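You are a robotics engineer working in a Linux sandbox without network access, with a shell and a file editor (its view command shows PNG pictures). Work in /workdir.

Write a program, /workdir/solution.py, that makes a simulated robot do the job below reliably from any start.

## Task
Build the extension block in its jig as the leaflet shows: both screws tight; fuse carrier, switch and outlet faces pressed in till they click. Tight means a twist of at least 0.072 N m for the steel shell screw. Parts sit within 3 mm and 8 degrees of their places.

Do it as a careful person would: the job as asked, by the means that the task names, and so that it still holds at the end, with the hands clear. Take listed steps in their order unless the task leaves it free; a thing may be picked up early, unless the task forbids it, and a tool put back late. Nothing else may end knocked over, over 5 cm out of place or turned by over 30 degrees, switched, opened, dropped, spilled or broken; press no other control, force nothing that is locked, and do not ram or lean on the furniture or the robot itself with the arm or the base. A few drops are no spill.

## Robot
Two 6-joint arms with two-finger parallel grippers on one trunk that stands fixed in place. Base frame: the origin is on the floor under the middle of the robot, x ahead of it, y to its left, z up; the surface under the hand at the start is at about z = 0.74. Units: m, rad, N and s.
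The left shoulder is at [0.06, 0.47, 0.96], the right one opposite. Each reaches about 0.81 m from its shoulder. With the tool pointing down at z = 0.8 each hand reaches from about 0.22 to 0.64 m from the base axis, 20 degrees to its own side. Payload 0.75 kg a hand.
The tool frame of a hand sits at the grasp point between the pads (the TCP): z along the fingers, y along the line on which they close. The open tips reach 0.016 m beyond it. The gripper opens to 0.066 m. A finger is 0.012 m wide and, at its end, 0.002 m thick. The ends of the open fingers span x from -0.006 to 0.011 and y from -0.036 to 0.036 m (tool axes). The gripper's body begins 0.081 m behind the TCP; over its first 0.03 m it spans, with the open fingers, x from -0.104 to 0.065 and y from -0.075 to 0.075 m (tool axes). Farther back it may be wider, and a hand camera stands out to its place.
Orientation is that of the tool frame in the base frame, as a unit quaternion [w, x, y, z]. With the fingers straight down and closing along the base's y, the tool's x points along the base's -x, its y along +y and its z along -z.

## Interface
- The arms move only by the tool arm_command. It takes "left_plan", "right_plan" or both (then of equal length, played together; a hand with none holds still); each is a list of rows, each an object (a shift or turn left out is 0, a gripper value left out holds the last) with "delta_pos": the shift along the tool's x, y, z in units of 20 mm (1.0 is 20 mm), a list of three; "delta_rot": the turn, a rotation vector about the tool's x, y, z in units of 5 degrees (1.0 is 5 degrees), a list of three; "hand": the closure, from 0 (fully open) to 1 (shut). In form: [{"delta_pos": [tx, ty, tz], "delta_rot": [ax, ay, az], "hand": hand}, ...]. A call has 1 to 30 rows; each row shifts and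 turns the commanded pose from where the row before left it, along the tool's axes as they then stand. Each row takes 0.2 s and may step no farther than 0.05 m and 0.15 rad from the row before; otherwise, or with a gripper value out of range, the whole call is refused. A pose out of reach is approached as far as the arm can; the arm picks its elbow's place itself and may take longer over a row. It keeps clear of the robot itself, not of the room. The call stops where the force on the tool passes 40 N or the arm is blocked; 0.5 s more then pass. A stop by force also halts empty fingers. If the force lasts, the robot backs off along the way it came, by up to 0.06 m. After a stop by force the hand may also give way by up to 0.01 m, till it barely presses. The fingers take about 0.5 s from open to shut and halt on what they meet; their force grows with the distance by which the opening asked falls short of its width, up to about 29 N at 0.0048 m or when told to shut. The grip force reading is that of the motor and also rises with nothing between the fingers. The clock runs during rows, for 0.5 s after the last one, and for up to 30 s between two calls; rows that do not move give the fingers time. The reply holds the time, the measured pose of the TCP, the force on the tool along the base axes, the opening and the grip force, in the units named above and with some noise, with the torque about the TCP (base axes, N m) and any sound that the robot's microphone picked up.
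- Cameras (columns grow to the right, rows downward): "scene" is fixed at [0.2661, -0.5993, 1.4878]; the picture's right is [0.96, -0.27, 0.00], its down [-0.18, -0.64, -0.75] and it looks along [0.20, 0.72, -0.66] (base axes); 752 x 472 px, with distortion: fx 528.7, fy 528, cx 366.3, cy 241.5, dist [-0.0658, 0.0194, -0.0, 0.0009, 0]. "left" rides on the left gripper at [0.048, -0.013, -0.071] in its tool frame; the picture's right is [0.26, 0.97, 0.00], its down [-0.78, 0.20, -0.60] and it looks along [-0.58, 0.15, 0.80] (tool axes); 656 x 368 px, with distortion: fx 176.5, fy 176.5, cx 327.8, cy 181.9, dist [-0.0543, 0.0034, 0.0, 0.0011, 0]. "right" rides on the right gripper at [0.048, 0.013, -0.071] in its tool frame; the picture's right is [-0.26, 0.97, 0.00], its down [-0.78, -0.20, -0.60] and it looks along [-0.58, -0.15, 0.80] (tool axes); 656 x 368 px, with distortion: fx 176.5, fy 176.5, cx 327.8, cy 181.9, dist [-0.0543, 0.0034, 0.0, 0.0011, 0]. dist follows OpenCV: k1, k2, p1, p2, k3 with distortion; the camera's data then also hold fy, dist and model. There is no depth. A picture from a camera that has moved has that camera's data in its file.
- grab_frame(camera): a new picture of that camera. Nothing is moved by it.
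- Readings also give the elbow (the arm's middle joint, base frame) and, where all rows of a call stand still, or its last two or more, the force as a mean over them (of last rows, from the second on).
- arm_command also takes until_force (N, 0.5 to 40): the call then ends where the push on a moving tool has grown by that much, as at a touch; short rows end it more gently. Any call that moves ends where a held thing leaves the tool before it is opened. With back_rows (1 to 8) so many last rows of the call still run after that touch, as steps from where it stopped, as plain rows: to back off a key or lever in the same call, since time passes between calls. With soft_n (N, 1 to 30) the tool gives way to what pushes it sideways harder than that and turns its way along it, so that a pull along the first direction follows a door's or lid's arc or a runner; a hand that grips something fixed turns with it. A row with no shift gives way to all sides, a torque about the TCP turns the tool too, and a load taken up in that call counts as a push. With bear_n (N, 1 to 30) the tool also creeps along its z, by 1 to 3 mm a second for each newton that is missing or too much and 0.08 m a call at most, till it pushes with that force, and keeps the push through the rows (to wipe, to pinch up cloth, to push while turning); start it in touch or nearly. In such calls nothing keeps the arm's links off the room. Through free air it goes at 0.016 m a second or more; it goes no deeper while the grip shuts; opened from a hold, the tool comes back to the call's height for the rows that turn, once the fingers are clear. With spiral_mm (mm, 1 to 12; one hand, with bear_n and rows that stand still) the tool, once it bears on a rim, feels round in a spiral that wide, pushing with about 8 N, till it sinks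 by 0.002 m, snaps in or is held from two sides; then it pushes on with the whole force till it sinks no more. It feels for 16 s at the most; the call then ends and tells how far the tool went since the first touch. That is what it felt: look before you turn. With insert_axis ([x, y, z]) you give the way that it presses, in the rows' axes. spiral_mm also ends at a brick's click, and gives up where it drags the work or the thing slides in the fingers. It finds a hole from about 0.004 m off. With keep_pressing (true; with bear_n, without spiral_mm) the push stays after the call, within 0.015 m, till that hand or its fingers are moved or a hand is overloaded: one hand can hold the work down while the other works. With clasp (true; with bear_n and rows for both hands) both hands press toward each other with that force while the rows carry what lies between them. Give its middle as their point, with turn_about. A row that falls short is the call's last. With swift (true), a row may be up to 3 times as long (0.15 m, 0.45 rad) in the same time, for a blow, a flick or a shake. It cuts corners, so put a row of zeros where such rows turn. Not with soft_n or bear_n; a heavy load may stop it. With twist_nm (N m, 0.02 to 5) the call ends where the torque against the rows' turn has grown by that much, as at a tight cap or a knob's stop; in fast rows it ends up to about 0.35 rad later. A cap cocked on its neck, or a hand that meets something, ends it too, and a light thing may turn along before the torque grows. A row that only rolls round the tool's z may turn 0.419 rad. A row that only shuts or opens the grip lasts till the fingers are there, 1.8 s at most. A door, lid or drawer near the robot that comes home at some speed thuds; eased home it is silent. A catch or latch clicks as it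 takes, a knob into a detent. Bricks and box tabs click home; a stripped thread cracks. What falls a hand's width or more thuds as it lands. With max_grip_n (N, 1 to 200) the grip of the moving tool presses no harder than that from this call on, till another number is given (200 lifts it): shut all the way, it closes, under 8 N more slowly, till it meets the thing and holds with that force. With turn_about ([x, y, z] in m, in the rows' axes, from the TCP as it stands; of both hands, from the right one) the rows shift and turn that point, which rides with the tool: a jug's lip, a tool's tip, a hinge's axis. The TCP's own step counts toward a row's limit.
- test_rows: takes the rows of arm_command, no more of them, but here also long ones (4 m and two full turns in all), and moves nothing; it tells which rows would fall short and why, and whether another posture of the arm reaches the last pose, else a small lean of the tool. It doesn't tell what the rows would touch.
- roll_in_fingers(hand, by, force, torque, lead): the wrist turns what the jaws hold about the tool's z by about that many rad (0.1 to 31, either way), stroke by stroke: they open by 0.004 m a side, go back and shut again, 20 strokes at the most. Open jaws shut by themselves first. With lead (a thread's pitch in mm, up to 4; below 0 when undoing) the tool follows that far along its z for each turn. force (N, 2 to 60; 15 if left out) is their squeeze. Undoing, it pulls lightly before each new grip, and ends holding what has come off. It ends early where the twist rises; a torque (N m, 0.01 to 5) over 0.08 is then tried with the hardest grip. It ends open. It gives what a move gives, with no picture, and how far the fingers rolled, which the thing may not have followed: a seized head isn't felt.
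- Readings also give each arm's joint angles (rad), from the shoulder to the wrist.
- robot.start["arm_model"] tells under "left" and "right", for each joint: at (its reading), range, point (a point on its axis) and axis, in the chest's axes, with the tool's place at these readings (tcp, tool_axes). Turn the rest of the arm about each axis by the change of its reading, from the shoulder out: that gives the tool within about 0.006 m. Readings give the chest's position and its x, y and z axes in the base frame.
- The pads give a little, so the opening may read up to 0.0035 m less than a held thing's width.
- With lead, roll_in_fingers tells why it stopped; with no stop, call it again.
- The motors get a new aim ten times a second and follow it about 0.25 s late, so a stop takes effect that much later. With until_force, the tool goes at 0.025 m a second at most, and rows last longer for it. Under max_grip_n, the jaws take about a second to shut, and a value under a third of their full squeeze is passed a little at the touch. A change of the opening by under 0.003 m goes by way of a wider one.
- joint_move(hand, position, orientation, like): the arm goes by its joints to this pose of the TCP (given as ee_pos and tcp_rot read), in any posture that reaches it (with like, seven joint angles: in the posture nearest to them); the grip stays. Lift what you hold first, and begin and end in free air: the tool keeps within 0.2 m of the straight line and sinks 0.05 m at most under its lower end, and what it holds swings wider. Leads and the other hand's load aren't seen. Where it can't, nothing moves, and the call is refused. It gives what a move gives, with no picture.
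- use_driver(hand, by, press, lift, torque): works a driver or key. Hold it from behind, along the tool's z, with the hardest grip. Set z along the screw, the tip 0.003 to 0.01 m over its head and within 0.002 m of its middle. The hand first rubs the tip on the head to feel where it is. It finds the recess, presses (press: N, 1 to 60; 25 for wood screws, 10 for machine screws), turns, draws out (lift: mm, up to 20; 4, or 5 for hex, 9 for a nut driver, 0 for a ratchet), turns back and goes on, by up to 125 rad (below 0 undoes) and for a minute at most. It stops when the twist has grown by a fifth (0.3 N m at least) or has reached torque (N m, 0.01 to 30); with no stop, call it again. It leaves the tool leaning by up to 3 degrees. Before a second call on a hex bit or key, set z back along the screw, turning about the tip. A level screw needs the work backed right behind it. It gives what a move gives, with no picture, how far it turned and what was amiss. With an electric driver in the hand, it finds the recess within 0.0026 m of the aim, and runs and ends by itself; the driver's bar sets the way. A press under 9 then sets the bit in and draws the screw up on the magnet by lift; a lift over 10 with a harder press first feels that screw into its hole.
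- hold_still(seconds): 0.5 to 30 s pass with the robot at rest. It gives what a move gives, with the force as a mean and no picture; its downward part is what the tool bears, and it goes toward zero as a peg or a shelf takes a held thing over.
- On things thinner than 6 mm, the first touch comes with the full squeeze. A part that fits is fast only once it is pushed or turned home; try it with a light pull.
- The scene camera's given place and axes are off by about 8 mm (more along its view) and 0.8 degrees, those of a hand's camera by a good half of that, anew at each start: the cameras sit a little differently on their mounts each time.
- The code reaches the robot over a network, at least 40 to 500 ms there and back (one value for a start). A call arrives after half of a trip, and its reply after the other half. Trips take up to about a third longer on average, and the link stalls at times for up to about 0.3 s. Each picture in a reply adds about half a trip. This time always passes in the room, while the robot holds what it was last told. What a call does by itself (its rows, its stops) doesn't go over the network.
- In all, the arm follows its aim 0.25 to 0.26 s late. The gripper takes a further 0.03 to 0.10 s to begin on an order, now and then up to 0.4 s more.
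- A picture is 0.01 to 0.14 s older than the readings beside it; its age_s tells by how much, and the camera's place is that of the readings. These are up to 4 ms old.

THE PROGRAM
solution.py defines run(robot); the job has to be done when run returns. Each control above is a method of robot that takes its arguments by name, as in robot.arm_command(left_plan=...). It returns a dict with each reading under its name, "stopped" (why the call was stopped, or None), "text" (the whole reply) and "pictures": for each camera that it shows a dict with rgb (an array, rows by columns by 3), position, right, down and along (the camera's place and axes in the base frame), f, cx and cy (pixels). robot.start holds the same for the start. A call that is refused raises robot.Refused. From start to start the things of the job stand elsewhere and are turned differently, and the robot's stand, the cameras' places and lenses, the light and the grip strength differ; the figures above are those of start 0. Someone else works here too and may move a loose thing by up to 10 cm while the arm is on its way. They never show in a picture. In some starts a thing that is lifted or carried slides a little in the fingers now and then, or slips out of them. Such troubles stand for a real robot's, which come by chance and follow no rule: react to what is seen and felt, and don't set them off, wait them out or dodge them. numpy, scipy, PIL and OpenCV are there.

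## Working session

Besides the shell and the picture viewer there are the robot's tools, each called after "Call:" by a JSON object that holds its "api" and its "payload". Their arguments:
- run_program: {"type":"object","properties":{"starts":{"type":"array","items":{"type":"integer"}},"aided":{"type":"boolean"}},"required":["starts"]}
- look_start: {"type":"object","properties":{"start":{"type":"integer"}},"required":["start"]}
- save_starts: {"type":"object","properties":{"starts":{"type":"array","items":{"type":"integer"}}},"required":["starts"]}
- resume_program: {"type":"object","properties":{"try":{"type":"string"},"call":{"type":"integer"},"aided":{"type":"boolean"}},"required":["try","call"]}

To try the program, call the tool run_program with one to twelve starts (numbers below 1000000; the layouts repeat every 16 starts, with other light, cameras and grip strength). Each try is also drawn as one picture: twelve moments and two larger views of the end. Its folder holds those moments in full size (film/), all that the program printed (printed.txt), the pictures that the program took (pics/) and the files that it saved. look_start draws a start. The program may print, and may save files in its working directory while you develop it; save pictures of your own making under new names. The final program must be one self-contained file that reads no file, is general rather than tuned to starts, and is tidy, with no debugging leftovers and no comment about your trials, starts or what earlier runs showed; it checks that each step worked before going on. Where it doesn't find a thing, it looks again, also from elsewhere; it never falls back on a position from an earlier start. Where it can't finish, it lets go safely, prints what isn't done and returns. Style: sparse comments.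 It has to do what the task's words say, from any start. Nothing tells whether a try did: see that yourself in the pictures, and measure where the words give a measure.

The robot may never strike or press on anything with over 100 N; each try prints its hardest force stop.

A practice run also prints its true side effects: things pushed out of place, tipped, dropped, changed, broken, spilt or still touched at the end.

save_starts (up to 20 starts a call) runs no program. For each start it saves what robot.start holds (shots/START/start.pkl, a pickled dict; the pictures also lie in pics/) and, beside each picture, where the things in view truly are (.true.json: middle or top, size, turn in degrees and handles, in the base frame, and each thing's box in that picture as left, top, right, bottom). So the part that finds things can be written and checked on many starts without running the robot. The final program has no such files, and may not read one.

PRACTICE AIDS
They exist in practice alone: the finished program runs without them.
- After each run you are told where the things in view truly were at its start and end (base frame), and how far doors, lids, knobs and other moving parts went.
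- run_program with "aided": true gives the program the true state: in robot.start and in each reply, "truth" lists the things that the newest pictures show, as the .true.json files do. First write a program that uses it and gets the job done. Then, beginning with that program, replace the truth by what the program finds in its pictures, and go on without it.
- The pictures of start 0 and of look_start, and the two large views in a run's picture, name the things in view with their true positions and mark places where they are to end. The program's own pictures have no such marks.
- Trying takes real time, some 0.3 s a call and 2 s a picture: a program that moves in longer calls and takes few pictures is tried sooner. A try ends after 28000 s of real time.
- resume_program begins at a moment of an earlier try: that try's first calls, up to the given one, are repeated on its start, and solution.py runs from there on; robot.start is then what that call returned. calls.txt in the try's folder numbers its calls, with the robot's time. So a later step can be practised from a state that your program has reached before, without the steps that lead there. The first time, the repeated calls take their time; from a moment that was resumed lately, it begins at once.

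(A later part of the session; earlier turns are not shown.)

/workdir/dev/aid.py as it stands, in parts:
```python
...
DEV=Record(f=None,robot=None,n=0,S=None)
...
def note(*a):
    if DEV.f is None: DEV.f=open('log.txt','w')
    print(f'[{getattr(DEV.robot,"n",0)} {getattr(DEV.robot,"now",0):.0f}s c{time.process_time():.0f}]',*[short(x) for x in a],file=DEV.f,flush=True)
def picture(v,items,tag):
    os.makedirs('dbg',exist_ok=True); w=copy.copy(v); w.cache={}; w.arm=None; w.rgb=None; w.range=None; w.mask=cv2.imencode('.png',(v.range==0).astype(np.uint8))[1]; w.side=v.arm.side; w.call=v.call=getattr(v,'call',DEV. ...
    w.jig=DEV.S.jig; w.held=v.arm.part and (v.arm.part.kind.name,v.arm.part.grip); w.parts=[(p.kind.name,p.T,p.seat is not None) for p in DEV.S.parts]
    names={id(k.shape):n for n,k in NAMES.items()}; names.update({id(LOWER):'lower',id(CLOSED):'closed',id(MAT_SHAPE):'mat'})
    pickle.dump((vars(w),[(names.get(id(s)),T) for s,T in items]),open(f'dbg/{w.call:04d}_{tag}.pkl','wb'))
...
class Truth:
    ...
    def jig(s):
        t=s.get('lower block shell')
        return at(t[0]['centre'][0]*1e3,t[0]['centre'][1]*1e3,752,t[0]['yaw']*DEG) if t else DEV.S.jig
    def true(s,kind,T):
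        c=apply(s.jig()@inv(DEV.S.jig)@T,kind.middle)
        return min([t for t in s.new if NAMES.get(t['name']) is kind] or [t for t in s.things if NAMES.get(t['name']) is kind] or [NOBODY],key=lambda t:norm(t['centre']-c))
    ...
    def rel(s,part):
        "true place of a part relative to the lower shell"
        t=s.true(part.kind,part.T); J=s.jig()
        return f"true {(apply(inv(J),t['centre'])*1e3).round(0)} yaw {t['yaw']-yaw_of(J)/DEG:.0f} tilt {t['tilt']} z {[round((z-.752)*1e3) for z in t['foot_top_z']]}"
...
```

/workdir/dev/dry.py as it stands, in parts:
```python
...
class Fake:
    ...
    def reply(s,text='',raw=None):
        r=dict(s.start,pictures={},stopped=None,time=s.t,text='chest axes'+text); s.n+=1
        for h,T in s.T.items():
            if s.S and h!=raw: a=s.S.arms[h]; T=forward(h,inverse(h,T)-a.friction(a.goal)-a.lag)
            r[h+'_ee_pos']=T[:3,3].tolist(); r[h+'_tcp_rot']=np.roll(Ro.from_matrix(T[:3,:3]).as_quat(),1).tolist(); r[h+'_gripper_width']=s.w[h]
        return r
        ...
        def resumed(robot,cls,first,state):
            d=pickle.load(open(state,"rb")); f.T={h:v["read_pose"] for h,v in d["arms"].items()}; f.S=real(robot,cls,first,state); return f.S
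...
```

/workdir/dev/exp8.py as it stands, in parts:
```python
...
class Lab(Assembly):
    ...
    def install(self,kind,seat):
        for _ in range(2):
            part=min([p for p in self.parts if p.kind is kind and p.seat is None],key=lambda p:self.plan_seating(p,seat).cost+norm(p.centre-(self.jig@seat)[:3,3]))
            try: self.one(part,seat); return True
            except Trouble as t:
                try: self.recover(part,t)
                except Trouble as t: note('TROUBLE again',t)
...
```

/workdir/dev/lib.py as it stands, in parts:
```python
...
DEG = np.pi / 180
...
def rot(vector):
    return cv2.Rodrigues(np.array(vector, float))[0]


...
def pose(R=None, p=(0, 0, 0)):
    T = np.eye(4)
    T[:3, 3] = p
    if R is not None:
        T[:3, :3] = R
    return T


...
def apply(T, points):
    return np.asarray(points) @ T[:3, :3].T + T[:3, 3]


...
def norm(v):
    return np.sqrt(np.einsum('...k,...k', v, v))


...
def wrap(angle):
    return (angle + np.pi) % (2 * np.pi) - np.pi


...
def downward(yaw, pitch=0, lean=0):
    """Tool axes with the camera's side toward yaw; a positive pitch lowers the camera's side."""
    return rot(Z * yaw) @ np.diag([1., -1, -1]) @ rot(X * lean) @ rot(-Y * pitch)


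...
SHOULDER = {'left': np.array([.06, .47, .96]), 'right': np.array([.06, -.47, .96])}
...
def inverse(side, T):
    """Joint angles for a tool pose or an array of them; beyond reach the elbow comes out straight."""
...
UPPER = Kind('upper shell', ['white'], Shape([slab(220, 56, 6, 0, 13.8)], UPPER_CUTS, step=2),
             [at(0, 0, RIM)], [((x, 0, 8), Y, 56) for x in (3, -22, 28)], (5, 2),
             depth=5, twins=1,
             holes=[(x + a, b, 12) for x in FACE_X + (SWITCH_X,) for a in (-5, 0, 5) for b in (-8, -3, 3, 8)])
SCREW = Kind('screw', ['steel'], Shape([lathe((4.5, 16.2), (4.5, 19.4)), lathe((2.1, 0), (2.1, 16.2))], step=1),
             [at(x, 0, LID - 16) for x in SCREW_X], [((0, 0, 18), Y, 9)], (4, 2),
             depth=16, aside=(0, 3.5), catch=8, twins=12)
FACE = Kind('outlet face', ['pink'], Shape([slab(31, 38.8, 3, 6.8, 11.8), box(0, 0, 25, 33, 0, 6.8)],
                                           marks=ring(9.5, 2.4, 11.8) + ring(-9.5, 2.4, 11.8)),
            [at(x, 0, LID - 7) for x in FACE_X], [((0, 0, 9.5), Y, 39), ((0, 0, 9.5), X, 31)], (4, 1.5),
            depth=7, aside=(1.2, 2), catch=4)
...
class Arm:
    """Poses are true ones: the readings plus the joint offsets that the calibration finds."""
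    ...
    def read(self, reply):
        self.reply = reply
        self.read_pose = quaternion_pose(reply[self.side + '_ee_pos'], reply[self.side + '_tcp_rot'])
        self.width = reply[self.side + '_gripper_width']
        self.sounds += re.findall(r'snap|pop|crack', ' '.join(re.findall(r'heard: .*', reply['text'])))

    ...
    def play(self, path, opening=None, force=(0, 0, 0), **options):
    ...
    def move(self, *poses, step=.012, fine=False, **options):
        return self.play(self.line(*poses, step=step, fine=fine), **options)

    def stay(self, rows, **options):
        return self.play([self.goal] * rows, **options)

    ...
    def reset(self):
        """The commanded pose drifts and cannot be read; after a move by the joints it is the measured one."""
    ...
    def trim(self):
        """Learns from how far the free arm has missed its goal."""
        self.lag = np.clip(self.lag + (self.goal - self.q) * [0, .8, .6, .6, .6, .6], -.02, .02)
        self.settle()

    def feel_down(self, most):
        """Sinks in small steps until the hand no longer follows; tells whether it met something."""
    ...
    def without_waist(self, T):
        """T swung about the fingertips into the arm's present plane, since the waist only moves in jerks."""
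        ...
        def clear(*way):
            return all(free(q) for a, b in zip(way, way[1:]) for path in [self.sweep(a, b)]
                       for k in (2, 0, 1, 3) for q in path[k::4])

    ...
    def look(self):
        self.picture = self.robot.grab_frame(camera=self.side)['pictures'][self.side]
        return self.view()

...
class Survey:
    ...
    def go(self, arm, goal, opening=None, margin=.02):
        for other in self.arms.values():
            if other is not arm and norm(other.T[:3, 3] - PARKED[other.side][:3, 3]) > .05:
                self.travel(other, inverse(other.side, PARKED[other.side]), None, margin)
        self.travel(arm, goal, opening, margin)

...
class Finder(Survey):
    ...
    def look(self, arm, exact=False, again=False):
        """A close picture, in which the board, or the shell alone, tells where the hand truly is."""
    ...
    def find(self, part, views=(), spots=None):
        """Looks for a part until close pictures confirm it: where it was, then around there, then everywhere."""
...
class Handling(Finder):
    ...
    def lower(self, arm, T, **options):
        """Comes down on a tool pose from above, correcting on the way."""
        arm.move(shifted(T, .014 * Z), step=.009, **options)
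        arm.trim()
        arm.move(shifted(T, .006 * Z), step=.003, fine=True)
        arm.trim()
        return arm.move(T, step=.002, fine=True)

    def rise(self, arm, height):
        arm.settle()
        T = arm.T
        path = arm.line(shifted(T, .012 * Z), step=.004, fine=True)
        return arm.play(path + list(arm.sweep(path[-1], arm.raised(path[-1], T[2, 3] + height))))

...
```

```bash
cd /workdir/dev; cat exp8.py build.py dry.py rec.py
```

```text
from lib import *
#AID
class Lab(Assembly):
    def by_truth(self,part,taken=()):
        t=DEV.robot.true(part.kind,part.T)
        if 0<=t['tilt']<3:
            R=rot(Z*t['yaw']*DEG); U=self.jig@inv(DEV.robot.jig())@pose(R,t['centre']-R@part.kind.middle); U[2,3]=self.jig[2,3]+t['foot_top_z'][0]-.752; part.place(U); return True
    def find(self,part,*a):
        kind=part.kind; M=self.jig@inv(DEV.robot.jig()); close=self.inspect(part.centre,30,3,(.12,.17))
        L=[apply(M,t['centre']) for t in DEV.robot.things if NAMES.get(t['name']) is kind]
        L=[c for c in L if all(norm((c-p.centre)[:2])>.008 for p in self.parts if p is not part and p.kind is kind)]
        if not L: return super().find(part)
        spot=min(L,key=lambda c:norm(c-part.centre))
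        if norm(spot-part.centre)>.03: close=self.inspect(spot,20,3,(.12,.17))
        part.T=shifted(part.T,spot-part.centre)
        if not self.by_truth(part):
            found=self.identify(kind,self.screened(kind,close,[p for p in self.parts if p is not part]),spot)
            if found: part.place(found.T); note('  find',found.worth,DEV.robot.err(kind,found.T)); [picture(v,[(kind.shape,found.T)],'find') for v in close]
    def done(self,arm,part):
        self.rise(arm,.03); v=self.look(arm,True); picture(v,[(part.kind.shape,part.T)],'done')
        f=self.weigh(part.kind,part.T,True,[v],(1,1,1,.5,.5,1)); note('DONE',part.kind.name,DEV.robot.rel(part),f.score,f.colour,(gap(part.T,f.T)*1e3).round(1),arm.sounds)
    def one(self,part,seat):
        kind=part.kind; F=self.put_in(part,seat); arm=F.arm; note('IN',kind.name,f4(F.place()),tz(F)); checkpoint(self,'in')
        F.press((4,6,8,11,14,18) if kind in(FUSE,SWITCH) else (1,3) if kind is not FACE else (3,6,9))
        snapped='snap' in arm.sounds
        if kind in(FUSE,SWITCH) and not snapped: raise Trouble('no snap')
        self.let_go(arm); where=part.T; part.T=self.jig@seat; part.seat=seat
        if kind is SCREW: part.T=shifted(part.T,Z*(where[2,3]-part.T[2,3]))
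        self.done(arm,part)
        if kind is FACE and not snapped:
            R=arm.T[:3,:3]; T=pose(R,apply(part.T,[0,0,.0118+.004])-R@[.0034,0,.016]); arm.move(shifted(T,Z*.008),step=.005,opening=0); arm.trim(); arm.move(T,step=.002,fine=True); arm.sounds.clear()
            for f in(4,7,10,14,18,22):
                arm.move(shifted(T,-Z*.004),step=.001,force=-Z*f,fine=True); note('  top',f,(gap(T,arm.T)[:3]*1e3).round(1),DEV.robot.rel(part),arm.sounds)
                if 'snap' in arm.sounds: break
            self.done(arm,part)
    def tighten(self,part,torque):
        c=apply(self.jig@part.seat,[0,0,.016]); arm=min(self.arms.values(),key=lambda a:norm(c-SHOULDER[a.side]))
        R=min([self.jig[:3,:3]@downward(a) for a in np.arange(0,360,15)*DEG],key=lambda R:abs(inverse(arm.side,pose(R,c))[5]))
        T=pose(R,c+Z*.002-R@[.0008,0,.016]); self.go(arm,inverse(arm.side,shifted(T,Z*.03)),.018,.012); arm.reset(); arm.stay(1); v=self.look(arm,True); picture(v,[(SCREW.shape,part.T)],'screw')
        top=DEV.robot.true(SCREW,part.T)['foot_top_z'][1]-.752; T=shifted(T,Z*max(0,top-.0333-.006))
        self.lower(arm,T); note('at',(gap(T,arm.T)*1e3).round(1),arm.q,DEV.robot.rel(part)); checkpoint(self,'roll')
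        arm.relax(); arm.stay(4,opening=0); note('grip',arm.width,(gap(T,arm.T)*1e3).round(1)); picture(arm.look(),[(SCREW.shape,part.T)],'screw')
        for by in (3,6,12,25,31,31,31):
            t=DEV.robot.now; r=arm.robot.roll_in_fingers(hand=arm.side,by=by,force=15,torque=torque,lead=self.lead); arm.read(r)
            note('rolled',by,f'{DEV.robot.now-t:.0f}s',(gap(T,arm.T)*1e3).round(1),arm.width,DEV.robot.rel(part)); picture(arm.look(),[(SCREW.shape,part.T)],'screw')
            if 'twist' in r['text'].split('chest axes')[-1] and DEV.robot.true(SCREW,part.T)['foot_top_z'][1]<.7865 or 'nothing' in r['text']: break
        arm.aim=arm.read_pose; arm.opening=.018; self.rise(arm,.04); arm.reset(); arm.stay(1)
        part.T=self.jig@part.seat; v=self.look(arm,True); picture(v,[(SCREW.shape,part.T)],'tight'); note('TIGHT',DEV.robot.rel(part))
    def install(self,kind,seat):
        for _ in range(2):
            part=min([p for p in self.parts if p.kind is kind and p.seat is None],key=lambda p:self.plan_seating(p,seat).cost+norm(p.centre-(self.jig@seat)[:3,3]))
            try: self.one(part,seat); return True
            except Trouble as t:
                try: self.recover(part,t)
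                except Trouble as t: note('TROUBLE again',t)
_land=Fitting.land
def land(s):
    if s.kind is SWITCH and not hasattr(DEV,'ab'):
        DEV.ab=1; m=s.miss.copy()
        for stride in(.047,.005,.003):
            s.stride=stride; L=np.array([s.peck(s.kind.aside+UP*.012,learn=0) for _ in range(9)])[1:]; note('AB',stride,f4(L.mean(0)),f4(L.std(0)))
        s.stride=.005
    _land(s)
Fitting.land=land
def dry_patch():
    Arm.feel_down=lambda s,h:True
def run(robot):
    S=resumed(robot,Lab,5,'/workdir/runs/011_start5/state/430.pkl'); S.lead=.3
    try:
        for kind in KINDS:
            if kind in(FUSE,SCREW): [S.find(p) for p in S.parts if p.kind is kind]
            for k,seat in enumerate(kind.seats[:2]):
                assert S.install(kind,seat); checkpoint(S,f'{kind.name} {k}')
            if kind is SCREW:
                for k,p in enumerate([p for p in S.parts if p.kind is SCREW and p.seat is not None]): S.tighten(p,(.08,.12)[k])
    except Exception: note(traceback.format_exc())
import glob,sys
src=''.join(open(f).read() for f in sorted(glob.glob('/workdir/src/[0-9]*.py')))
open('/workdir/dev/lib.py','w').write(src.rstrip()+'\n')
if len(sys.argv)>1:
    extra='' if sys.argv[1]=='final' else '\n\n'+open(f'/workdir/dev/{sys.argv[1]}.py').read().replace('#AID',open('/workdir/dev/aid.py').read()).replace('from lib import *','')
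    open('/workdir/solution.py','w').write(src.rstrip()+'\n'+extra)
import os; os.environ['OMP_NUM_THREADS']='1'
import sys; sys.path.insert(0,'/workdir'); sys.path.insert(0,'/workdir/dev')
import traceback, solution, pickle, json, numpy as np
from solution import *
from scipy.spatial.transform import Rotation as Ro
NM={'grey cord sleeve':SLEEVE,'upper block shell':UPPER,'brass contact strip':STRIP,'blue fuse carrier':FUSE,'black mains switch':SWITCH,'steel shell screw':SCREW,'pink outlet face':FACE}
def truth(n):
    import glob
    from rec import calls
    T=[t for c in('scene','left','right') for t in json.load(open(f'/workdir/shots/{n}/pics/000_{c}.true.json'))['things']]
    f=f'/workdir/dev/data/truth{n}.json'
    if os.path.exists(f): T=json.load(open(f))
    return list({(t['name'],tuple(t['centre'])):t for t in T}.values())
def frame_local(name):
    f=sys._getframe(1)
    while f and name not in f.f_locals: f=f.f_back
    return f and f.f_locals[name]
class Fake:
    Refused=KeyError
    def __init__(s,n):
        s.start=pickle.load(open(f'/workdir/shots/{n}/start.pkl','rb')); s.t=0; s.n=0; s.p=0; s.start['truth']=truth(n)
        s.T={h:quaternion_pose(s.start[h+'_ee_pos'],s.start[h+'_tcp_rot']) for h in SHOULDER}; s.w={h:.066 for h in SHOULDER}
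        s.M={h:inv(s.T[h])@camera_pose(s.start['pictures'][h]) for h in SHOULDER}; s.S=None
    def reply(s,text='',raw=None):
        r=dict(s.start,pictures={},stopped=None,time=s.t,text='chest axes'+text); s.n+=1
        for h,T in s.T.items():
            if s.S and h!=raw: a=s.S.arms[h]; T=forward(h,inverse(h,T)-a.friction(a.goal)-a.lag)
            r[h+'_ee_pos']=T[:3,3].tolist(); r[h+'_tcp_rot']=np.roll(Ro.from_matrix(T[:3,:3]).as_quat(),1).tolist(); r[h+'_gripper_width']=s.w[h]
        return r
    def arm_command(s,**k):
        for h in SHOULDER:
            for r in k.get(h+'_plan',[]):
                assert norm(r['delta_pos'])*.02<=.05 and norm(r['delta_rot'])*5*DEG<=.15
                s.T[h]=s.T[h]@pose(rot(np.array(r['delta_rot'])*5*DEG),np.array(r['delta_pos'])*.02); s.t+=.2
                if 'hand' in r: s.w[h]=.066*(1-r['hand'])
                if r.get('hand')==1 and sys._getframe(1).f_code.co_name: s.w[h]=getattr(frame_local('plan'),'width',0)-.001
        s.t+=.5; return s.reply('\nheard: snap' if any(f.name in('press','push','press_home') for f in traceback.extract_stack()) else '')
    def grab_frame(s,camera):
        r=s.reply(); s.p+=1; p=dict(s.start['pictures'][camera])
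        if camera!='scene': C=quaternion_pose(r[camera+'_ee_pos'],r[camera+'_tcp_rot'])@s.M[camera]; p.update(position=C[:3,3].tolist(),right=C[:3,0].tolist(),down=C[:3,1].tolist(),along=C[:3,2].tolist())
        r['pictures']={camera:p}; return r
    def joint_move(s,hand,position,orientation,like=None): s.T[hand]=quaternion_pose(position,orientation); return s.reply(raw=hand)
    def hold_still(s,seconds): return s.reply()
    def roll_in_fingers(s,**k): return s.reply('\nthe twist at the wrist rose')
def fake_scan(S):
    f.S=S; T=f.start['truth']; t=([t for t in T if t['name']=='extension block work board']+[dict(centre=[.505,.045],yaw=-90)])[0]
    S.jig=S.home=at(t['centre'][0]*1e3,t['centre'][1]*1e3,752,t['yaw']*DEG)@at(0,45)
    for a in S.arms.values():
        a.view(); S.go(a,inverse(a.side,PARKED[a.side]))
        for _ in S.tour_half(a): S.views.append(a.look())
def fake_detect(S,kind,views,others,count,*a):
    out=[]
    for t in f.start['truth']:
        if NM.get(t['name']) is kind:
            R=rot(Z*t['yaw']*DEG)@rot((Y if kind is SCREW else X)*t['tilt']*DEG); out.append(Record(T=pose(R,t['centre']-R@kind.middle),worth=1.1 if t['tilt']<3 else .9,flat=True,score=.7,colour=.5))
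    return out
def fake_identify(S,kind,views,spot,loose=False):
    p=min([p for p in S.parts if p.kind is kind],key=lambda p:norm(p.centre-spot)); return Record(T=p.T,worth=1,flat=True,score=.7,colour=.5)
real_fit=solution.fit
def fake_fit(shapes,T,*a,**k): r=real_fit(shapes,T,*a,**k); r.T=T; r.score=.75; return r
if __name__=='__main__':
    Survey.scan=fake_scan; Finder.detect=fake_detect; Finder.identify=fake_identify; solution.fit=fake_fit; solution.find_mat=lambda v:Record(T=f.S.jig,score=.7); solution.agreement=lambda *a:(.5,.5); Handling.check_hold=lambda *a:None
    solution.edge_match=lambda shape,T,views,shifts,*a:-norm(shifts)
    if hasattr(solution,'Lab') and hasattr(solution.Lab,'tz'): solution.Lab.tz=lambda s,arm:(0,0)
    if hasattr(solution,'dry_patch'): solution.dry_patch()
    os.chdir("/tmp"); f=Fake(int(sys.argv[1]))
    if hasattr(solution,"resumed"):
        real=solution.resumed
        def resumed(robot,cls,first,state):
            d=pickle.load(open(state,"rb")); f.T={h:v["read_pose"] for h,v in d["arms"].items()}; f.S=real(robot,cls,first,state); return f.S
        solution.resumed=resumed
    solution.run(f); print('time',f.t,'calls',f.n,'pics',f.p)
"""dev: records every call of a run; replays it offline"""
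import pickle,os,time,copy,glob,cv2
class Rec:
    def __init__(s,robot):
        s.r=robot; s.start=robot.start; s.Refused=robot.Refused; s.n=0; s.f=open('calls.pkl','wb'); s.put('start',{},robot.start); s.t=time.process_time()
    def put(s,name,kw,r):
        r=dict(r)
        if r.get('pictures'): r['pictures']={k:dict(p,rgb=cv2.imencode('.png',p['rgb'])[1]) for k,p in r['pictures'].items()}
        pickle.dump((name,kw,r),s.f); s.f.flush()
    def __getattr__(s,name):
        def call(**kw):
            r=getattr(s.r,name)(**kw); s.n+=1; s.put(name,kw,r); return r
        return call
    def __reduce__(s): return (str,('robot',))
def calls(run):
    f=open(f'/workdir/runs/{run}/calls.pkl','rb'); out=[]
    while True:
        try: out.append(pickle.load(f))
        except (EOFError,pickle.UnpicklingError): return out
def unpack(r):
    if r.get('pictures'): r=dict(r,pictures={k:dict(p,rgb=cv2.imdecode(p['rgb'],1)) for k,p in r['pictures'].items()})
    return r
class End(BaseException): pass
class Replay:
    Refused=KeyError
    def __init__(s,run,stop=10**9): s.L=calls(run); s.start=unpack(s.L[0][2]); s.n=0; s.stop=stop
    def __getattr__(s,name):
        if name.startswith('__'): raise AttributeError(name)
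        def call(**kw):
            s.n+=1
            if s.n>=min(len(s.L),s.stop): raise End('end')
            if s.L[s.n][0]!=name or set(kw)!=set(s.L[s.n][1]): raise End(f'diverged at {s.n}: {name} vs {s.L[s.n][0]}')
            return unpack(s.L[s.n][2])
        return call
    def __reduce__(s): return (str,('robot',))
```

```bash
cd /workdir; cp -r src src_old_017; python3 - <<'E'
import re
p='src/15_parts.py'; s=open(p).read()
s=s.replace("depth=16, aside=(0, 3.5), catch=8, twins=12)","depth=16, aside=(0, 3.5), catch=5, twins=12)")
open(p,'w').write(s)
E
cat > src/85_screws.py <<'E'


# ---------------------------------------------------------------- tightening the screws

HEAD_WIDTH, HEAD_HEIGHT = .009, .0032
TIPS = np.array([.0028, 0, .016])
STRADDLE, HOVER = .016, .0013


class Turning:
    """Fingers on either side of a screw's head; angles count from the middle of the wrist's range."""

    def __init__(self, arm, centre):
        self.arm, self.centre, self.miss, self.angle = arm, centre, np.zeros(3), 0
        self.axes = min((downward(yaw) for yaw in np.arange(0, 360, 5) * DEG),
                        key=lambda R: abs(inverse(arm.side, pose(R, centre + .016 * Z))[5]))

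    def tool(self, angle, height):
        R = self.axes @ rot(Z * angle)
        return pose(R, self.centre + Z * height - self.miss - R @ TIPS)

    def path(self, angle, *heights):
        """Rolls to the angle at the first height, then goes on to the others."""
        angles, self.angle = np.linspace(self.angle, angle, 2 + int(abs(angle - self.angle) / .13)), angle
        poses = [self.tool(a, heights[0]) for a in angles] + [self.tool(angle, h) for h in heights[1:]]
        return [inverse(self.arm.side, self.arm.without_waist(T)) for T in poses]

    def tips(self):
        return apply(self.arm.T, TIPS) - self.centre

    def twist(self):
        return np.mean([self.arm.stay(1) or self.arm.reply[self.arm.side + '_torque'][2] for _ in range(3)])

    def stroke(self, half, force):
        """Takes a new grip and rolls; gives the twist at the end, or None if the head was not held."""
        arm = self.arm
        for _ in range(5):
            arm.play(self.path(-half, .005, .004, .003, .002, HOVER))
            off = self.tips() - HOVER * Z
            self.miss += np.clip(off, -.003, .003) * .7
            note('   regrip', (off * 1e3).round(1))  #D
            if abs(off[2]) < .0007 and norm(off) < .003:
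                break
        arm.stay(6, opening=0 if force else STRADDLE, max_grip_n=force or 200)
        held, width = abs(arm.width - HEAD_WIDTH + .0008) < .002, arm.width
        if held or not force:
            arm.play(self.path(half, HOVER), force=-1.5 * Z * held)
        twist = arm.reply[arm.side + '_torque'][2]
        note('  stroke', half, force, 'w', width * 1e3, arm.width * 1e3, 'tq', twist, [arm.stay(1) or arm.reply[arm.side + '_torque'][2] for _ in range(3)], (self.tips() * 1e3).round(1), DEV.robot.rel(self.part), arm.sounds)  #D
        arm.stay(4, opening=STRADDLE, max_grip_n=200)
        return twist if held or not force else None
E
cat > dev/exp10.py <<'E'
from lib import *
#AID
E8=open('/workdir/dev/exp8.py').read(); exec(E8[E8.index('class Lab'):E8.index('_land=')].replace('class Lab','class Lab8'))
class Lab(Lab8):
    def heights(self,part,tag):
        pass
    def tighten(self,part,k):
        c=apply(self.jig@part.seat,[0,0,.016]); arm=min(self.arms.values(),key=lambda a:norm(c-SHOULDER[a.side]))
        W=Turning(arm,c); W.part=part
        self.go(arm,inverse(arm.side,W.tool(0,.028)),STRADDLE,.012); arm.reset(); arm.stay(1); v=self.look(arm,True); picture(v,[(SCREW.shape,part.T)],'screw')
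        self.lower(arm,W.tool(0,.004)); note('at',(W.tips()*1e3).round(1),arm.q,DEV.robot.rel(part)); arm.sounds.clear()
        arm.feel_down(.007); note('lid',(W.tips()*1e3).round(1)); W.centre=W.centre+Z*W.tips()[2]
        W.stroke(1.3,0); W.stroke(1.3,0); yaws=[]
        for n in range(30):
            W.stroke(1.3,(8,15)[k])
            if n%6==0: picture(arm.look(),[(SCREW.shape,part.T)],'screw')
            t=DEV.robot.true(SCREW,part.T); yaws.append(t['yaw'])
            if len(yaws)>2 and abs(wrap((yaws[-1]-yaws[-2])*DEG))<.3 and abs(wrap((yaws[-2]-yaws[-3])*DEG))<.3 or 'crack' in arm.sounds: break
        for g in ((0,8,11,14,17,20,24,40,40,0),(0,15,15,18,18,0))[k]: W.stroke(.4,g)
        picture(arm.look(),[(SCREW.shape,part.T)],'screw')
        arm.play(W.path(0,.003,.006,.01)); arm.stay(4,opening=0); arm.trim(); arm.move(W.tool(0,.007),step=.002,fine=True); arm.feel_down(.007); note('head',(W.tips()*1e3).round(1))
        self.rise(arm,.03); part.T=self.jig@part.seat; v=self.look(arm,True); picture(v,[(SCREW.shape,part.T)],'tight'); note('TIGHT',DEV.robot.rel(part))
def dry_patch():
    Arm.feel_down=lambda s,h:True
def run(robot):
    S=resumed(robot,Lab,5,'/workdir/runs/011_start5/state/430.pkl')
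    try:
        assert S.install(UPPER,UPPER.seats[0])
        [S.find(p) for p in S.parts if p.kind is SCREW]
        for seat in SCREW.seats: S.install(SCREW,seat)
        for k,p in enumerate([p for p in S.parts if p.kind is SCREW and p.seat is not None]): S.tighten(p,k)
        for seat in FACE.seats[:2]: S.install(FACE,seat)
    except Exception: note(traceback.format_exc())
E
cd dev; python3 build.py exp10; time python3 dry.py 5 2>&1 | tail -3; grep -v "peck\|look\|regrip" /tmp/log.txt | cut -c1-170 | tail -42
```

```text
time 469.19999999998817 calls 341 pics 40
[217 304s c10] lid [-0. -0.  4.]
[223 316s c10]   stroke 1.3 0 w 16.0 16.0 tq 0.0 [0.0, 0.0, 0.0] [-0.1  0.1  1.3] true [ -16. -178.   -2.] yaw 49 tilt 0 z [-12, 8] []
[230 332s c10]   stroke 1.3 0 w 16.0 16.0 tq 0.0 [0.0, 0.0, 0.0] [-0.1  0.1  1.3] true [ -16. -178.   -2.] yaw 49 tilt 0 z [-12, 8] []
[236 343s c10]   stroke 1.3 15 w -1.0 -1.0 tq 0.0 [0.0, 0.0, 0.0] [ 0.  -0.   1.3] true [ -16. -178.   -2.] yaw 49 tilt 0 z [-12, 8] []
[243 350s c10]   stroke 1.3 15 w -1.0 -1.0 tq 0.0 [0.0, 0.0, 0.0] [ 0.  -0.   1.3] true [ -16. -178.   -2.] yaw 49 tilt 0 z [-12, 8] []
[249 356s c10]   stroke 1.3 15 w -1.0 -1.0 tq 0.0 [0.0, 0.0, 0.0] [ 0.  -0.   1.3] true [ -16. -178.   -2.] yaw 49 tilt 0 z [-12, 8] []
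[256 366s c10]   stroke 0.4 0 w 16.0 16.0 tq 0.0 [0.0, 0.0, 0.0] [-0.1  0.   1.3] true [ -16. -178.   -2.] yaw 49 tilt 0 z [-12, 8] []
[262 374s c10]   stroke 0.4 15 w -1.0 -1.0 tq 0.0 [0.0, 0.0, 0.0] [-0.   0.   1.3] true [ -16. -178.   -2.] yaw 49 tilt 0 z [-12, 8] []
[268 381s c10]   stroke 0.4 15 w -1.0 -1.0 tq 0.0 [0.0, 0.0, 0.0] [-0.   0.   1.3] true [ -16. -178.   -2.] yaw 49 tilt 0 z [-12, 8] []
[274 388s c10]   stroke 0.4 18 w -1.0 -1.0 tq 0.0 [0.0, 0.0, 0.0] [-0.   0.   1.3] true [ -16. -178.   -2.] yaw 49 tilt 0 z [-12, 8] []
[280 395s c10]   stroke 0.4 18 w -1.0 -1.0 tq 0.0 [0.0, 0.0, 0.0] [-0.   0.   1.3] true [ -16. -178.   -2.] yaw 49 tilt 0 z [-12, 8] []
[287 404s c10]   stroke 0.4 0 w 16.0 16.0 tq 0.0 [0.0, 0.0, 0.0] [-0.   0.   1.3] true [ -16. -178.   -2.] yaw 49 tilt 0 z [-12, 8] []
[292 409s c10] head [-0.  0.  7.]
[294 411s c10] TIGHT true [ -16. -178.   -2.] yaw 49 tilt 0 z [-12, 8]
[294 411s c10] plan outlet face 0.0
[294 411s c10] pick outlet face left cost 0.0 0.0 tilt 0.0 q [-0.69   0.503  1.896  0.     0.743 -2.276]
[299 419s c11]   refit outlet face 1.31 0.75 0.5 [0. 0. 0. 0. 0. 0.] err [183.  52.  12.] tilt 0/0 yaw -90/145.0
[302 422s c11]   at [ 0.  0. -0.  0.  0.  0.]
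[303 424s c11]   width 38.0 [ 0.  0. -0.  0.  0.  0.]
[308 429s c11] CHECKPOINT carried
[311 435s c11]    landed [1.2, 2.0, 7.0, -0.0] true z -42 c [-42, -227, -42] t 0
[312 435s c11]   held outlet face 1.25 [0.  0.  6.9 0.  0.  0. ] err [229. -43.  42.] tilt 0/0 yaw -90/145.0
[312 435s c11]   on rim [1.2, 2.0, 0.1, -0.0] true z -42 c [-42, -227, -42] t 0
[313 437s c11] IN outlet face [0.4, 0.4, -4.0, -0.0] true z -42 c [-42, -227, -42] t 0
[313 437s c11] CHECKPOINT in
[314 439s c11]    >> arm_command  heard: snap
[314 439s c11]    press 3 [-1.6, -1.7, -10.7, -0.0] true z -42 c [-42, -227, -42] t 0 ['snap']
[318 442s c11] DONE outlet face true [-113. -227.   -6.] yaw 235 tilt 0 z [-12, 0] 0.75 0.5 [0. 0. 0. 0. 0. 0.] ['snap']
[318 442s c11] plan outlet face 0.0
[318 442s c11] pick outlet face left cost 0.0 0.0 tilt 0.0 q [-0.831  0.43   2.04   0.     0.672 -2.417]
[322 445s c11]   refit outlet face 1.31 0.75 0.5 [0. 0. 0. 0. 0. 0.] err [121.  37.  12.] tilt 0/0 yaw -90/145.0
[325 449s c11]   at [ 0.  0. -0.  0.  0.  0.]
[326 450s c11]   width 38.0 [ 0.  0. -0.  0.  0.  0.]
[331 456s c12] CHECKPOINT carried
[334 462s c12]    landed [1.2, 2.0, 7.0, -0.0] true z -42 c [-76, -227, -42] t 0
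[335 462s c12]   held outlet face 1.25 [0.  0.  6.9 0.  0.  0. ] err [229. -77.  42.] tilt 0/0 yaw -90/145.0
[335 462s c12]   on rim [1.2, 2.0, 0.1, -0.0] true z -42 c [-76, -227, -42] t 0
[336 464s c12] IN outlet face [0.3, 0.3, -4.0, -0.0] true z -42 c [-76, -227, -42] t 0
[336 464s c12] CHECKPOINT in
[337 465s c12]    >> arm_command  heard: snap
[337 465s c12]    press 3 [-1.8, -1.6, -11.2, 0.0] true z -42 c [-76, -227, -42] t 0 ['snap']
[341 469s c12] DONE outlet face true [-113. -227.   -6.] yaw 235 tilt 0 z [-12, 0] 0.75 0.5 [0. 0. 0. 0. 0. 0.] ['snap']
real	0m12.517s
user	0m12.023s
sys	0m0.281s
```

Call:
{"api": "resume_program", "payload": {"try": "011_start5", "call": 430, "aided": true}}

```text
start 5: the program ran to its end; ended at 2424 s after 647 calls; force stops 0; side effects: none; picture: runs/018_start5/film.png
truly, at the start (base frame, m): grey cord sleeve middle [0.614, 0.148, 0.762], turned 158.0 degrees; upper block shell middle [0.443, 0.045, 0.759], turned -90.0 degrees; brass contact strip middle [0.59, 0.25, 0.761], turned -90.0 degrees; brass contact strip middle [0.55, 0.25, 0.761], turned -90.0 degrees; blue fuse carrier middle [0.401, -0.114, 0.767], turned -169.0 degrees; black mains switch middle [0.603, -0.144, 0.768], turned -77.0 degrees; steel shell screw middle [0.339, 0.043, 0.75], turned -117.0 degrees; steel shell screw middle [0.372, 0.061, 0.75], turned -41.0 degrees; pink outlet face middle [0.716, 0.313, 0.746], turned -137.0 degrees; pink outlet face middle [0.35, -0.077, 0.746], turned -90.0 degrees; pink outlet face middle [0.323, 0.158, 0.746], turned 145.0 degrees; cross screwdriver middle [0.444, -0.192, 0.858], turned 92.0 degrees; extension block work board middle [0.505, 0.045, 0.775], turned -90.0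 degrees; panda eye middle [0.478, 0.405, 0.761], turned -90.0 degrees; lower block shell middle [0.55, 0.045, 0.765], turned -90.0 degrees; black panda ear middle [0.424, 0.485, 0.763], turned -90.0 degrees
truly, at the end (base frame, m): grey cord sleeve middle [0.482, 0.149, 0.762], turned 158.0 degrees; upper block shell middle [0.418, 0.045, 0.775], turned -91.0 degrees; brass contact strip middle [0.456, 0.251, 0.761], turned -90.0 degrees; brass contact strip middle [0.418, 0.251, 0.761], turned -90.0 degrees; blue fuse carrier middle [0.281, -0.115, 0.767], turned -167.0 degrees; black mains switch middle [0.38, -0.083, 0.768], turned -122.0 degrees; steel shell screw middle [0.417, -0.033, 0.776], turned 90.0 degrees; pink outlet face middle [0.716, 0.313, 0.746], turned -137.0 degrees; pink outlet face middle [0.418, 0.083, 0.782], turned 89.0 degrees; pink outlet face middle [0.419, 0.117, 0.782], turned 89.0 degrees; lower block shell middle [0.418, 0.046, 0.765], turned -91.0 degrees; extension block work board middle [0.373, 0.046, 0.775], turned -90.0 degrees; cross screwdriver middle [0.315, -0.191, 0.858], turned 152.0 degrees; panda eye middle [0.478, 0.405, 0.761], turned -90.0 degrees; extension block leaflet middle [0.75, -0.076, 0.873], turned -91.0 degrees; grey dimmer module middle [0.45, -0.43, 0.77], turned -90.0 degrees
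```

```bash
cd /workdir/runs/018_start5; grep -v "peck\|  look\|regrip\|refit\|CHECK\|^.*plan \|  at \|width\|felt\|sink" log.txt | sed 's/true //; s/tilt 0 //' | cut -c1-175
```

```text
[1 1146s c2] pick upper shell left cost 0.36 0.36 tilt 0.31 q [-1.048  0.739  1.425  0.001  0.972  0.509]
[19 1177s c4]   held upper shell 0.93 [-0.4 -0.1  0.3  0.2  0.2  0. ] err [ 1.  3. -0.] tilt 1/1 yaw -89/-89.0
[31 1196s c4]    landed [0.4, -0.1, -5.4, 0.1] z -5 c [2, 0, -5] t 0
[31 1196s c4] IN upper shell [0.4, -0.1, -5.4, 0.1] z -5 c [2, 0, -5] t 0
[32 1197s c4]    press 1 [0.5, -0.2, -5.4, 0.1] z -5 c [2, 0, -5] t 0 []
[33 1199s c4]    press 3 [0.5, -0.1, -5.5, 0.1] z -5 c [2, 0, -5] t 0 []
[37 1204s c5] DONE upper shell [ 2.  0. 23.] yaw 0 z [16, 30] 0.76 0.5 [ 0.1  0.2 -0.2 -3.  -4.  -0.6] []
[43 1218s c7]   find 0.86 err [ 3. -1.  1.] tilt 81/81 yaw 100/155.0
[49 1236s c10]   find 0.85 err [ 2. -2.  0.] tilt 81/81 yaw 129/-173.0
[49 1236s c11]   rest 4.4 0.0
[49 1236s c11] pick screw left cost 4.4 3.46 tilt 43.99 q [-0.23   0.442  2.555 -1.834  0.72  -0.201]
[69 1279s c12] set down screw [   0. -105.    0.] [  0.7  -2.6   1.3 -13.8   3.2  -2.5] 1
[72 1284s c12]    err [ 3. -1. -0.] tilt 0/0 yaw 60/-99.0
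[72 1284s c12] pick screw left cost 0.0 0.0 tilt 0.0 q [-1.047  0.729  1.413  0.     0.999  1.033]
[94 1326s c13]    landed [-0.1, 3.3, 0.6, -0.3] z 0 c [-1, 3, 0] t 1
[95 1326s c14]   held screw 0.52 [-2.5  0.1  0.8 -0.  -2.9 -0. ] err [ 1.  1. -0.] tilt 4/1 yaw -90/110.0
[95 1326s c14]   on rim [-2.7, 3.1, 0.1, -0.4] z 0 c [-1, 3, 0] t 1
[114 1359s c14] IN screw [13.0, 0.6, -10.5, 0.1] z -4 c [7, 1, -5] t 69
[115 1361s c14]    press 1 [13.8, 0.5, -13.9, 0.1] z -4 c [7, 1, -7] t 80 []
[116 1362s c14]    press 3 [13.9, 0.7, -14.1, 0.1] z -4 c [7, 1, -7] t 81 []
[120 1367s c15] DONE screw [-93.   1.  33.] yaw 242 tilt 81 z [26, 40] 0.21 0.18 [-0.3  0.8  0.3 -0.4 -0.5 -0. ] []
[120 1367s c15]   rest 5.14 0.0
[120 1367s c15] pick screw left cost 5.14 4.17 tilt 43.98 q [-0.365  0.437  2.61  -2.577  0.687 -0.072]
[142 1409s c17] set down screw [  15. -135.    0.] [ 0.  -1.5 -0.2 -5.1 -1.  -0.7] 4
[145 1414s c17]    err [ 0.  4. -0.] tilt 0/0 yaw 60/-106.0
[145 1414s c17] pick screw right cost 0.0 0.0 tilt 0.0 q [1.151 0.883 1.109 0.    1.15  2.183]
[169 1463s c19]    landed [-0.6, 2.9, -0.8, 0.1] z 0 c [1, 2, 0] t 2
[170 1463s c19]   held screw 0.4 [-0.9 -0.1  0.9 -0.   0.3  0. ] err [-1.  2. -0.] tilt 1/2 yaw -90/104.0
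[170 1463s c19]   on rim [-0.6, 2.0, 0.1, 0.1] z 0 c [1, 2, 0] t 2
[172 1468s c19] IN screw [-1.6, -0.5, -10.9, -0.1] z -11 c [0, 0, -11] t 1
[173 1470s c19]    press 1 [-1.7, -0.2, -11.2, -0.1] z -11 c [0, 0, -11] t 0 []
[174 1471s c19]    press 3 [-1.7, -0.1, -11.3, -0.1] z -11 c [0, 0, -11] t 0 []
[178 1476s c20] DONE screw [79.  0. 29.] yaw 194 z [19, 39] 0.39 0.47 [ 0.7 -0.1 -0.5 -0.4  0.4 -0. ] []
[186 1494s c21] at [0.6 0.4 4.1] [-0.737  0.648  1.491 -0.003  1.005 -0.037] [-94.   2.  33.] yaw 242 tilt 81 z [26, 40]
[191 1499s c21] lid [ 0.7  0.3 -1.4]
[198 1515s c21]   stroke 1.3 0 w 15.5 15.5 tq 0.06 [0.13, 0.07, 0.05] [-0.6  0.5  2.2] [-89.   7.  33.] yaw 144 tilt 80 z [25, 41] []
[209 1542s c21]   stroke 1.3 0 w 15.2 15.8 tq 0.15 [0.1, 0.1, 0.07] [-3.2 -5.   0.6] [-66.  12.   6.] yaw 175 tilt 81 z [-1, 13] []
[219 1563s c21]   stroke 1.3 8 w 0.0 0.0 tq -0.05 [-0.04, -0.03, -0.07] [-1.   0.3 -0. ] [-65.  12.   6.] yaw 175 tilt 81 z [-1, 13] []
[230 1583s c21]   stroke 1.3 8 w 0.0 0.0 tq -0.01 [-0.02, -0.03, 0.01] [-1.5 -0.2  0.3] [-66.  11.   6.] yaw 176 tilt 81 z [-1, 13] []
[237 1596s c22]   stroke 1.3 8 w 0.0 0.0 tq 0.01 [-0.01, 0.01, 0.03] [-0.4 -0.5  0.4] [-67.  11.   6.] yaw 176 tilt 81 z [-1, 13] []
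[244 1610s c22]   stroke 0.4 0 w 15.8 15.8 tq 0.1 [0.06, 0.08, 0.05] [-0.2 -0.5  1.4] [-67.  11.   6.] yaw 176 tilt 81 z [-1, 13] []
[250 1620s c22]   stroke 0.4 8 w 0.1 0.1 tq -0.03 [-0.03, -0.07, -0.06] [-1.   1.2  0.4] [-67.  11.   6.] yaw 176 tilt 81 z [-1, 13] []
[256 1630s c22]   stroke 0.4 11 w 0.0 0.0 tq 0.03 [0.01, -0.03, 0.01] [-1.9 -0.3  0.4] [-66.  11.   6.] yaw 176 tilt 81 z [-1, 13] []
[262 1640s c22]   stroke 0.4 14 w 0.0 0.0 tq -0.02 [-0.03, -0.03, 0.0] [-1.8  1.5  0.4] [-67.  11.   6.] yaw 176 tilt 81 z [-1, 13] []
[269 1651s c22]   stroke 0.4 17 w 0.1 0.1 tq -0.05 [-0.04, -0.06, -0.08] [1.2 0.2 0.3] [-66.  11.   6.] yaw 176 tilt 81 z [-1, 13] []
[275 1661s c22]   stroke 0.4 20 w 0.0 0.0 tq -0.07 [-0.03, -0.03, -0.01] [-0.3  1.3  0.6] [-67.  12.   6.] yaw 175 tilt 81 z [-1, 13] []
[281 1670s c22]   stroke 0.4 24 w 0.0 0.0 tq -0.01 [-0.01, -0.01, -0.02] [-1.8 -0.6  0.3] [-66.  11.   6.] yaw 175 tilt 81 z [-1, 13] []
[287 1679s c22]   stroke 0.4 40 w 0.2 0.2 tq -0.04 [-0.06, -0.07, -0.04] [-0.4  0.6  0.3] [-67.  11.   6.] yaw 176 tilt 81 z [-1, 13] []
[295 1693s c22]   stroke 0.4 40 w 0.0 0.0 tq -0.02 [0.0, -0.04, 0.02] [-1.6 -1.1  0.3] [-67.  11.   6.] yaw 176 tilt 81 z [-1, 13] []
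[302 1705s c22]   stroke 0.4 0 w 16.0 16.0 tq 0.16 [0.16, 0.14, 0.12] [ 0.2 -1.1  0.6] [-67.  11.   6.] yaw 176 tilt 81 z [-1, 13] []
[312 1718s c22] head [-0.2  1.1  0.2]
[314 1720s c22] TIGHT [-67.  11.   6.] yaw 176 tilt 81 z [-1, 13]
[322 1736s c23] at [ 0.5 -0.1  4.4] [ 0.891  0.957  0.891 -0.008  1.295  0.021] [79. -0. 29.] yaw 194 z [19, 39]
[326 1740s c23] lid [ 0.4 -0.4 -1.4]
[333 1757s c23]   stroke 1.3 0 w 15.9 16.0 tq 0.08 [0.1, 0.11, 0.09] [ 0.3 -0.1  1.7] [79. -0. 29.] yaw 194 z [19, 39] []
[340 1775s c23]   stroke 1.3 0 w 16.0 16.0 tq 0.1 [0.15, 0.11, 0.06] [0.2 0.5 1.2] [79. -0. 29.] yaw 194 z [19, 39] []
[347 1794s c23]   stroke 1.3 15 w 8.1 8.1 tq 0.13 [0.11, 0.13, 0.13] [ 1.4 -1.5  2.5] [78. -1. 31.] yaw 48 tilt 1 z [21, 41] []
[355 1813s c23]   stroke 1.3 15 w 7.9 7.9 tq 0.11 [0.1, 0.08, 0.15] [-0.1 -1.3  1.3] [79. -1. 29.] yaw 260 z [19, 39] []
[363 1834s c23]   stroke 1.3 15 w 8.1 8.1 tq 0.15 [0.07, 0.11, 0.07] [-0.2 -1.1  0.8] [79.  0. 28.] yaw 112 z [18, 38] []
[370 1852s c24]   stroke 1.3 15 w 8.3 8.3 tq 0.12 [0.07, 0.06, 0.08] [ 2.2 -1.3  0.8] [79.  0. 28.] yaw -37 z [18, 38] []
[381 1879s c24]   stroke 1.3 15 w 7.8 7.7 tq 0.09 [0.16, 0.13, 0.17] [ 1.  -1.6  0.1] [79.  0. 27.] yaw 175 z [17, 37] []
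[389 1900s c24]   stroke 1.3 15 w 8.3 8.3 tq 0.1 [0.1, 0.11, 0.12] [-0.1 -1.5  2.4] [79.  0. 28.] yaw 27 tilt 1 z [18, 38] []
[398 1923s c24]   stroke 1.3 15 w 8.1 8.1 tq 0.13 [0.16, 0.15, 0.16] [ 1.  -1.9  0.7] [79.  0. 27.] yaw 239 z [17, 37] []
[408 1946s c24]   stroke 1.3 15 w 7.9 7.9 tq 0.12 [0.13, 0.14, 0.11] [ 0.1 -0.5  0.9] [79.  0. 27.] yaw 90 z [17, 37] []
[416 1967s c24]   stroke 1.3 15 w 8.2 8.2 tq 0.08 [0.08, -0.03, 0.05] [-0.7 -1.   1.2] [79.  0. 26.] yaw -60 z [16, 36] []
[423 1986s c25]   stroke 1.3 15 w 8.0 8.0 tq 0.15 [0.09, 0.11, 0.12] [ 0.9 -1.2  2.5] [79. -1. 28.] yaw 152 tilt 1 z [18, 38] []
[432 2009s c25]   stroke 1.3 15 w 7.9 7.9 tq 0.1 [0.13, 0.17, 0.15] [-0.2 -1.4  1.9] [79.  0. 27.] yaw 4 tilt 1 z [17, 37] []
[443 2036s c25]   stroke 1.3 15 w 8.3 8.3 tq 0.1 [0.09, 0.06, 0.06] [-0.5 -1.2  1.9] [79. -1. 26.] yaw 215 z [16, 36] []
[453 2061s c25]   stroke 1.3 15 w 8.3 8.2 tq 0.11 [0.13, 0.14, 0.06] [-0.9 -0.9  0.7] [79. -1. 25.] yaw 68 z [15, 35] []
[461 2080s c25]   stroke 1.3 15 w 7.8 7.7 tq 0.12 [0.05, 0.02, 0.0] [ 0.9 -1.5  1.1] [79.  0. 25.] yaw -79 z [15, 35] []
[468 2099s c26]   stroke 1.3 15 w 8.2 8.3 tq 0.14 [0.13, 0.11, 0.13] [ 0.3 -0.8  3.2] [78. -1. 27.] yaw 197 tilt 1 z [17, 37] []
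[475 2118s c26]   stroke 1.3 15 w 8.3 8.3 tq 0.16 [0.15, 0.15, 0.13] [ 0.4 -1.1  0.9] [79.  0. 25.] yaw 195 z [15, 35] []
[482 2136s c26]   stroke 1.3 15 w 8.0 8.0 tq 0.12 [0.14, 0.11, 0.13] [ 0.4 -1.7  2.4] [79.  0. 26.] yaw 188 tilt 1 z [16, 36] []
[489 2151s c26]   stroke 0.4 0 w 16.0 16.0 tq 0.08 [0.08, 0.11, 0.12] [0.7 0.1 1.4] [79.  0. 24.] yaw 188 z [14, 34] []
[500 2172s c26]   stroke 0.4 15 w 7.7 7.8 tq 0.14 [0.09, 0.07, 0.06] [ 1.1 -0.3  0.7] [79.  0. 24.] yaw 186 z [14, 34] []
[511 2193s c26]   stroke 0.4 15 w 7.5 7.5 tq 0.17 [0.14, 0.13, 0.17] [-0.1 -0.8  1.5] [79.  0. 24.] yaw 186 z [14, 34] []
[518 2206s c26]   stroke 0.4 18 w 7.6 7.5 tq 0.17 [0.18, 0.18, 0.22] [ 0.8 -0.4  1.2] [79.  0. 24.] yaw 182 z [14, 34] []
[527 2223s c26]   stroke 0.4 18 w 8.2 8.1 tq 0.2 [0.15, 0.09, 0.12] [ 0.5 -0.4  0.6] [79.  0. 24.] yaw 181 z [14, 35] []
[536 2240s c27]   stroke 0.4 0 w 15.8 15.8 tq 0.07 [0.1, 0.1, 0.13] [2.4 0.1 1.4] [79.  0. 24.] yaw 181 z [14, 34] []
[546 2254s c27] head [ 3.3 -1.   3.9]
[548 2256s c27] TIGHT [79. -1. 24.] yaw 181 z [14, 34]
[548 2256s c27] pick outlet face left cost 0.0 0.0 tilt 0.0 q [-0.69   0.503  1.896  0.     0.743 -2.276]
[557 2272s c28] TROUBLE the planned grip does not suit the outlet face
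[558 2274s c28] pick outlet face left cost 0.0 0.0 tilt 0.0 q [-0.831  0.43   2.04   0.     0.672 -2.417]
[584 2311s c29]    landed [2.4, 2.7, 0.0, -0.1] z 0 c [2, 4, 0] t 0
[585 2311s c30]   held outlet face 1.32 [ 0.1 -0.   0.5 -0.  -0.3 -0.1] err [-1. -1.  0.] tilt 1/0 yaw -90/90.0
[585 2311s c30]   on rim [2.3, 2.4, 0.2, 0.4] z 0 c [2, 4, 0] t 0
[587 2317s c30] IN outlet face [-0.4, -1.1, -4.5, 0.2] z -5 c [0, 0, -5] t 0
[588 2319s c30]    >> arm_command  heard: snap
[588 2319s c30]    press 3 [-0.2, -0.9, -5.8, 0.1] z -6 c [0, 0, -6] t 0 ['snap']
[592 2324s c30] DONE outlet face [-71.  -0.  30.] yaw 180 z [24, 36] 0.51 0.82 [ 0.1  0.4  1.1  4.5 -0.1  5.2] ['snap']
[592 2324s c31]   rest 0.01 0.0
[592 2324s c31] pick outlet face left cost 0.01 0.0 tilt 0.07 q [-0.691  0.528  1.847 -0.002  0.766  2.453]
[614 2371s c32] set down outlet face [   0. -105.    0.] [ -0.7  -1.4  -0.1 -11.5  11.7  -3.2] 0
[617 2376s c32]    err [ 2.  2. -0.] tilt 0/0 yaw -91/91.0
[617 2376s c32] pick outlet face left cost 0.0 0.0 tilt 0.0 q [-1.045  0.743  1.42   0.     0.979  0.511]
[640 2414s c33]    landed [1.6, 1.5, -0.5, 0.1] z 0 c [1, 1, 0] t 1
[641 2414s c34]   held outlet face 1.39 [-1.  -0.  -0.2 -0.   0.2  0.3] err [ 1. -1. -0.] tilt 0/1 yaw -91/89.0
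[641 2414s c34]   on rim [3.4, 1.5, -0.0, -0.2] z 0 c [1, 1, 0] t 1
[642 2417s c34] IN outlet face [1.2, -0.3, -3.1, 0.1] z -3 c [-1, -1, -3] t 0
[643 2419s c34]    >> arm_command  heard: snap
[643 2419s c34]    press 3 [1.5, -0.7, -5.9, 0.0] z -6 c [0, -1, -6] t 0 ['snap']
[647 2424s c34] DONE outlet face [-37.  -1.  30.] yaw 180 z [24, 36] 0.53 0.66 [ 0.  -0.8  0.3 -0.4 -0.9  3.7] ['snap']
```

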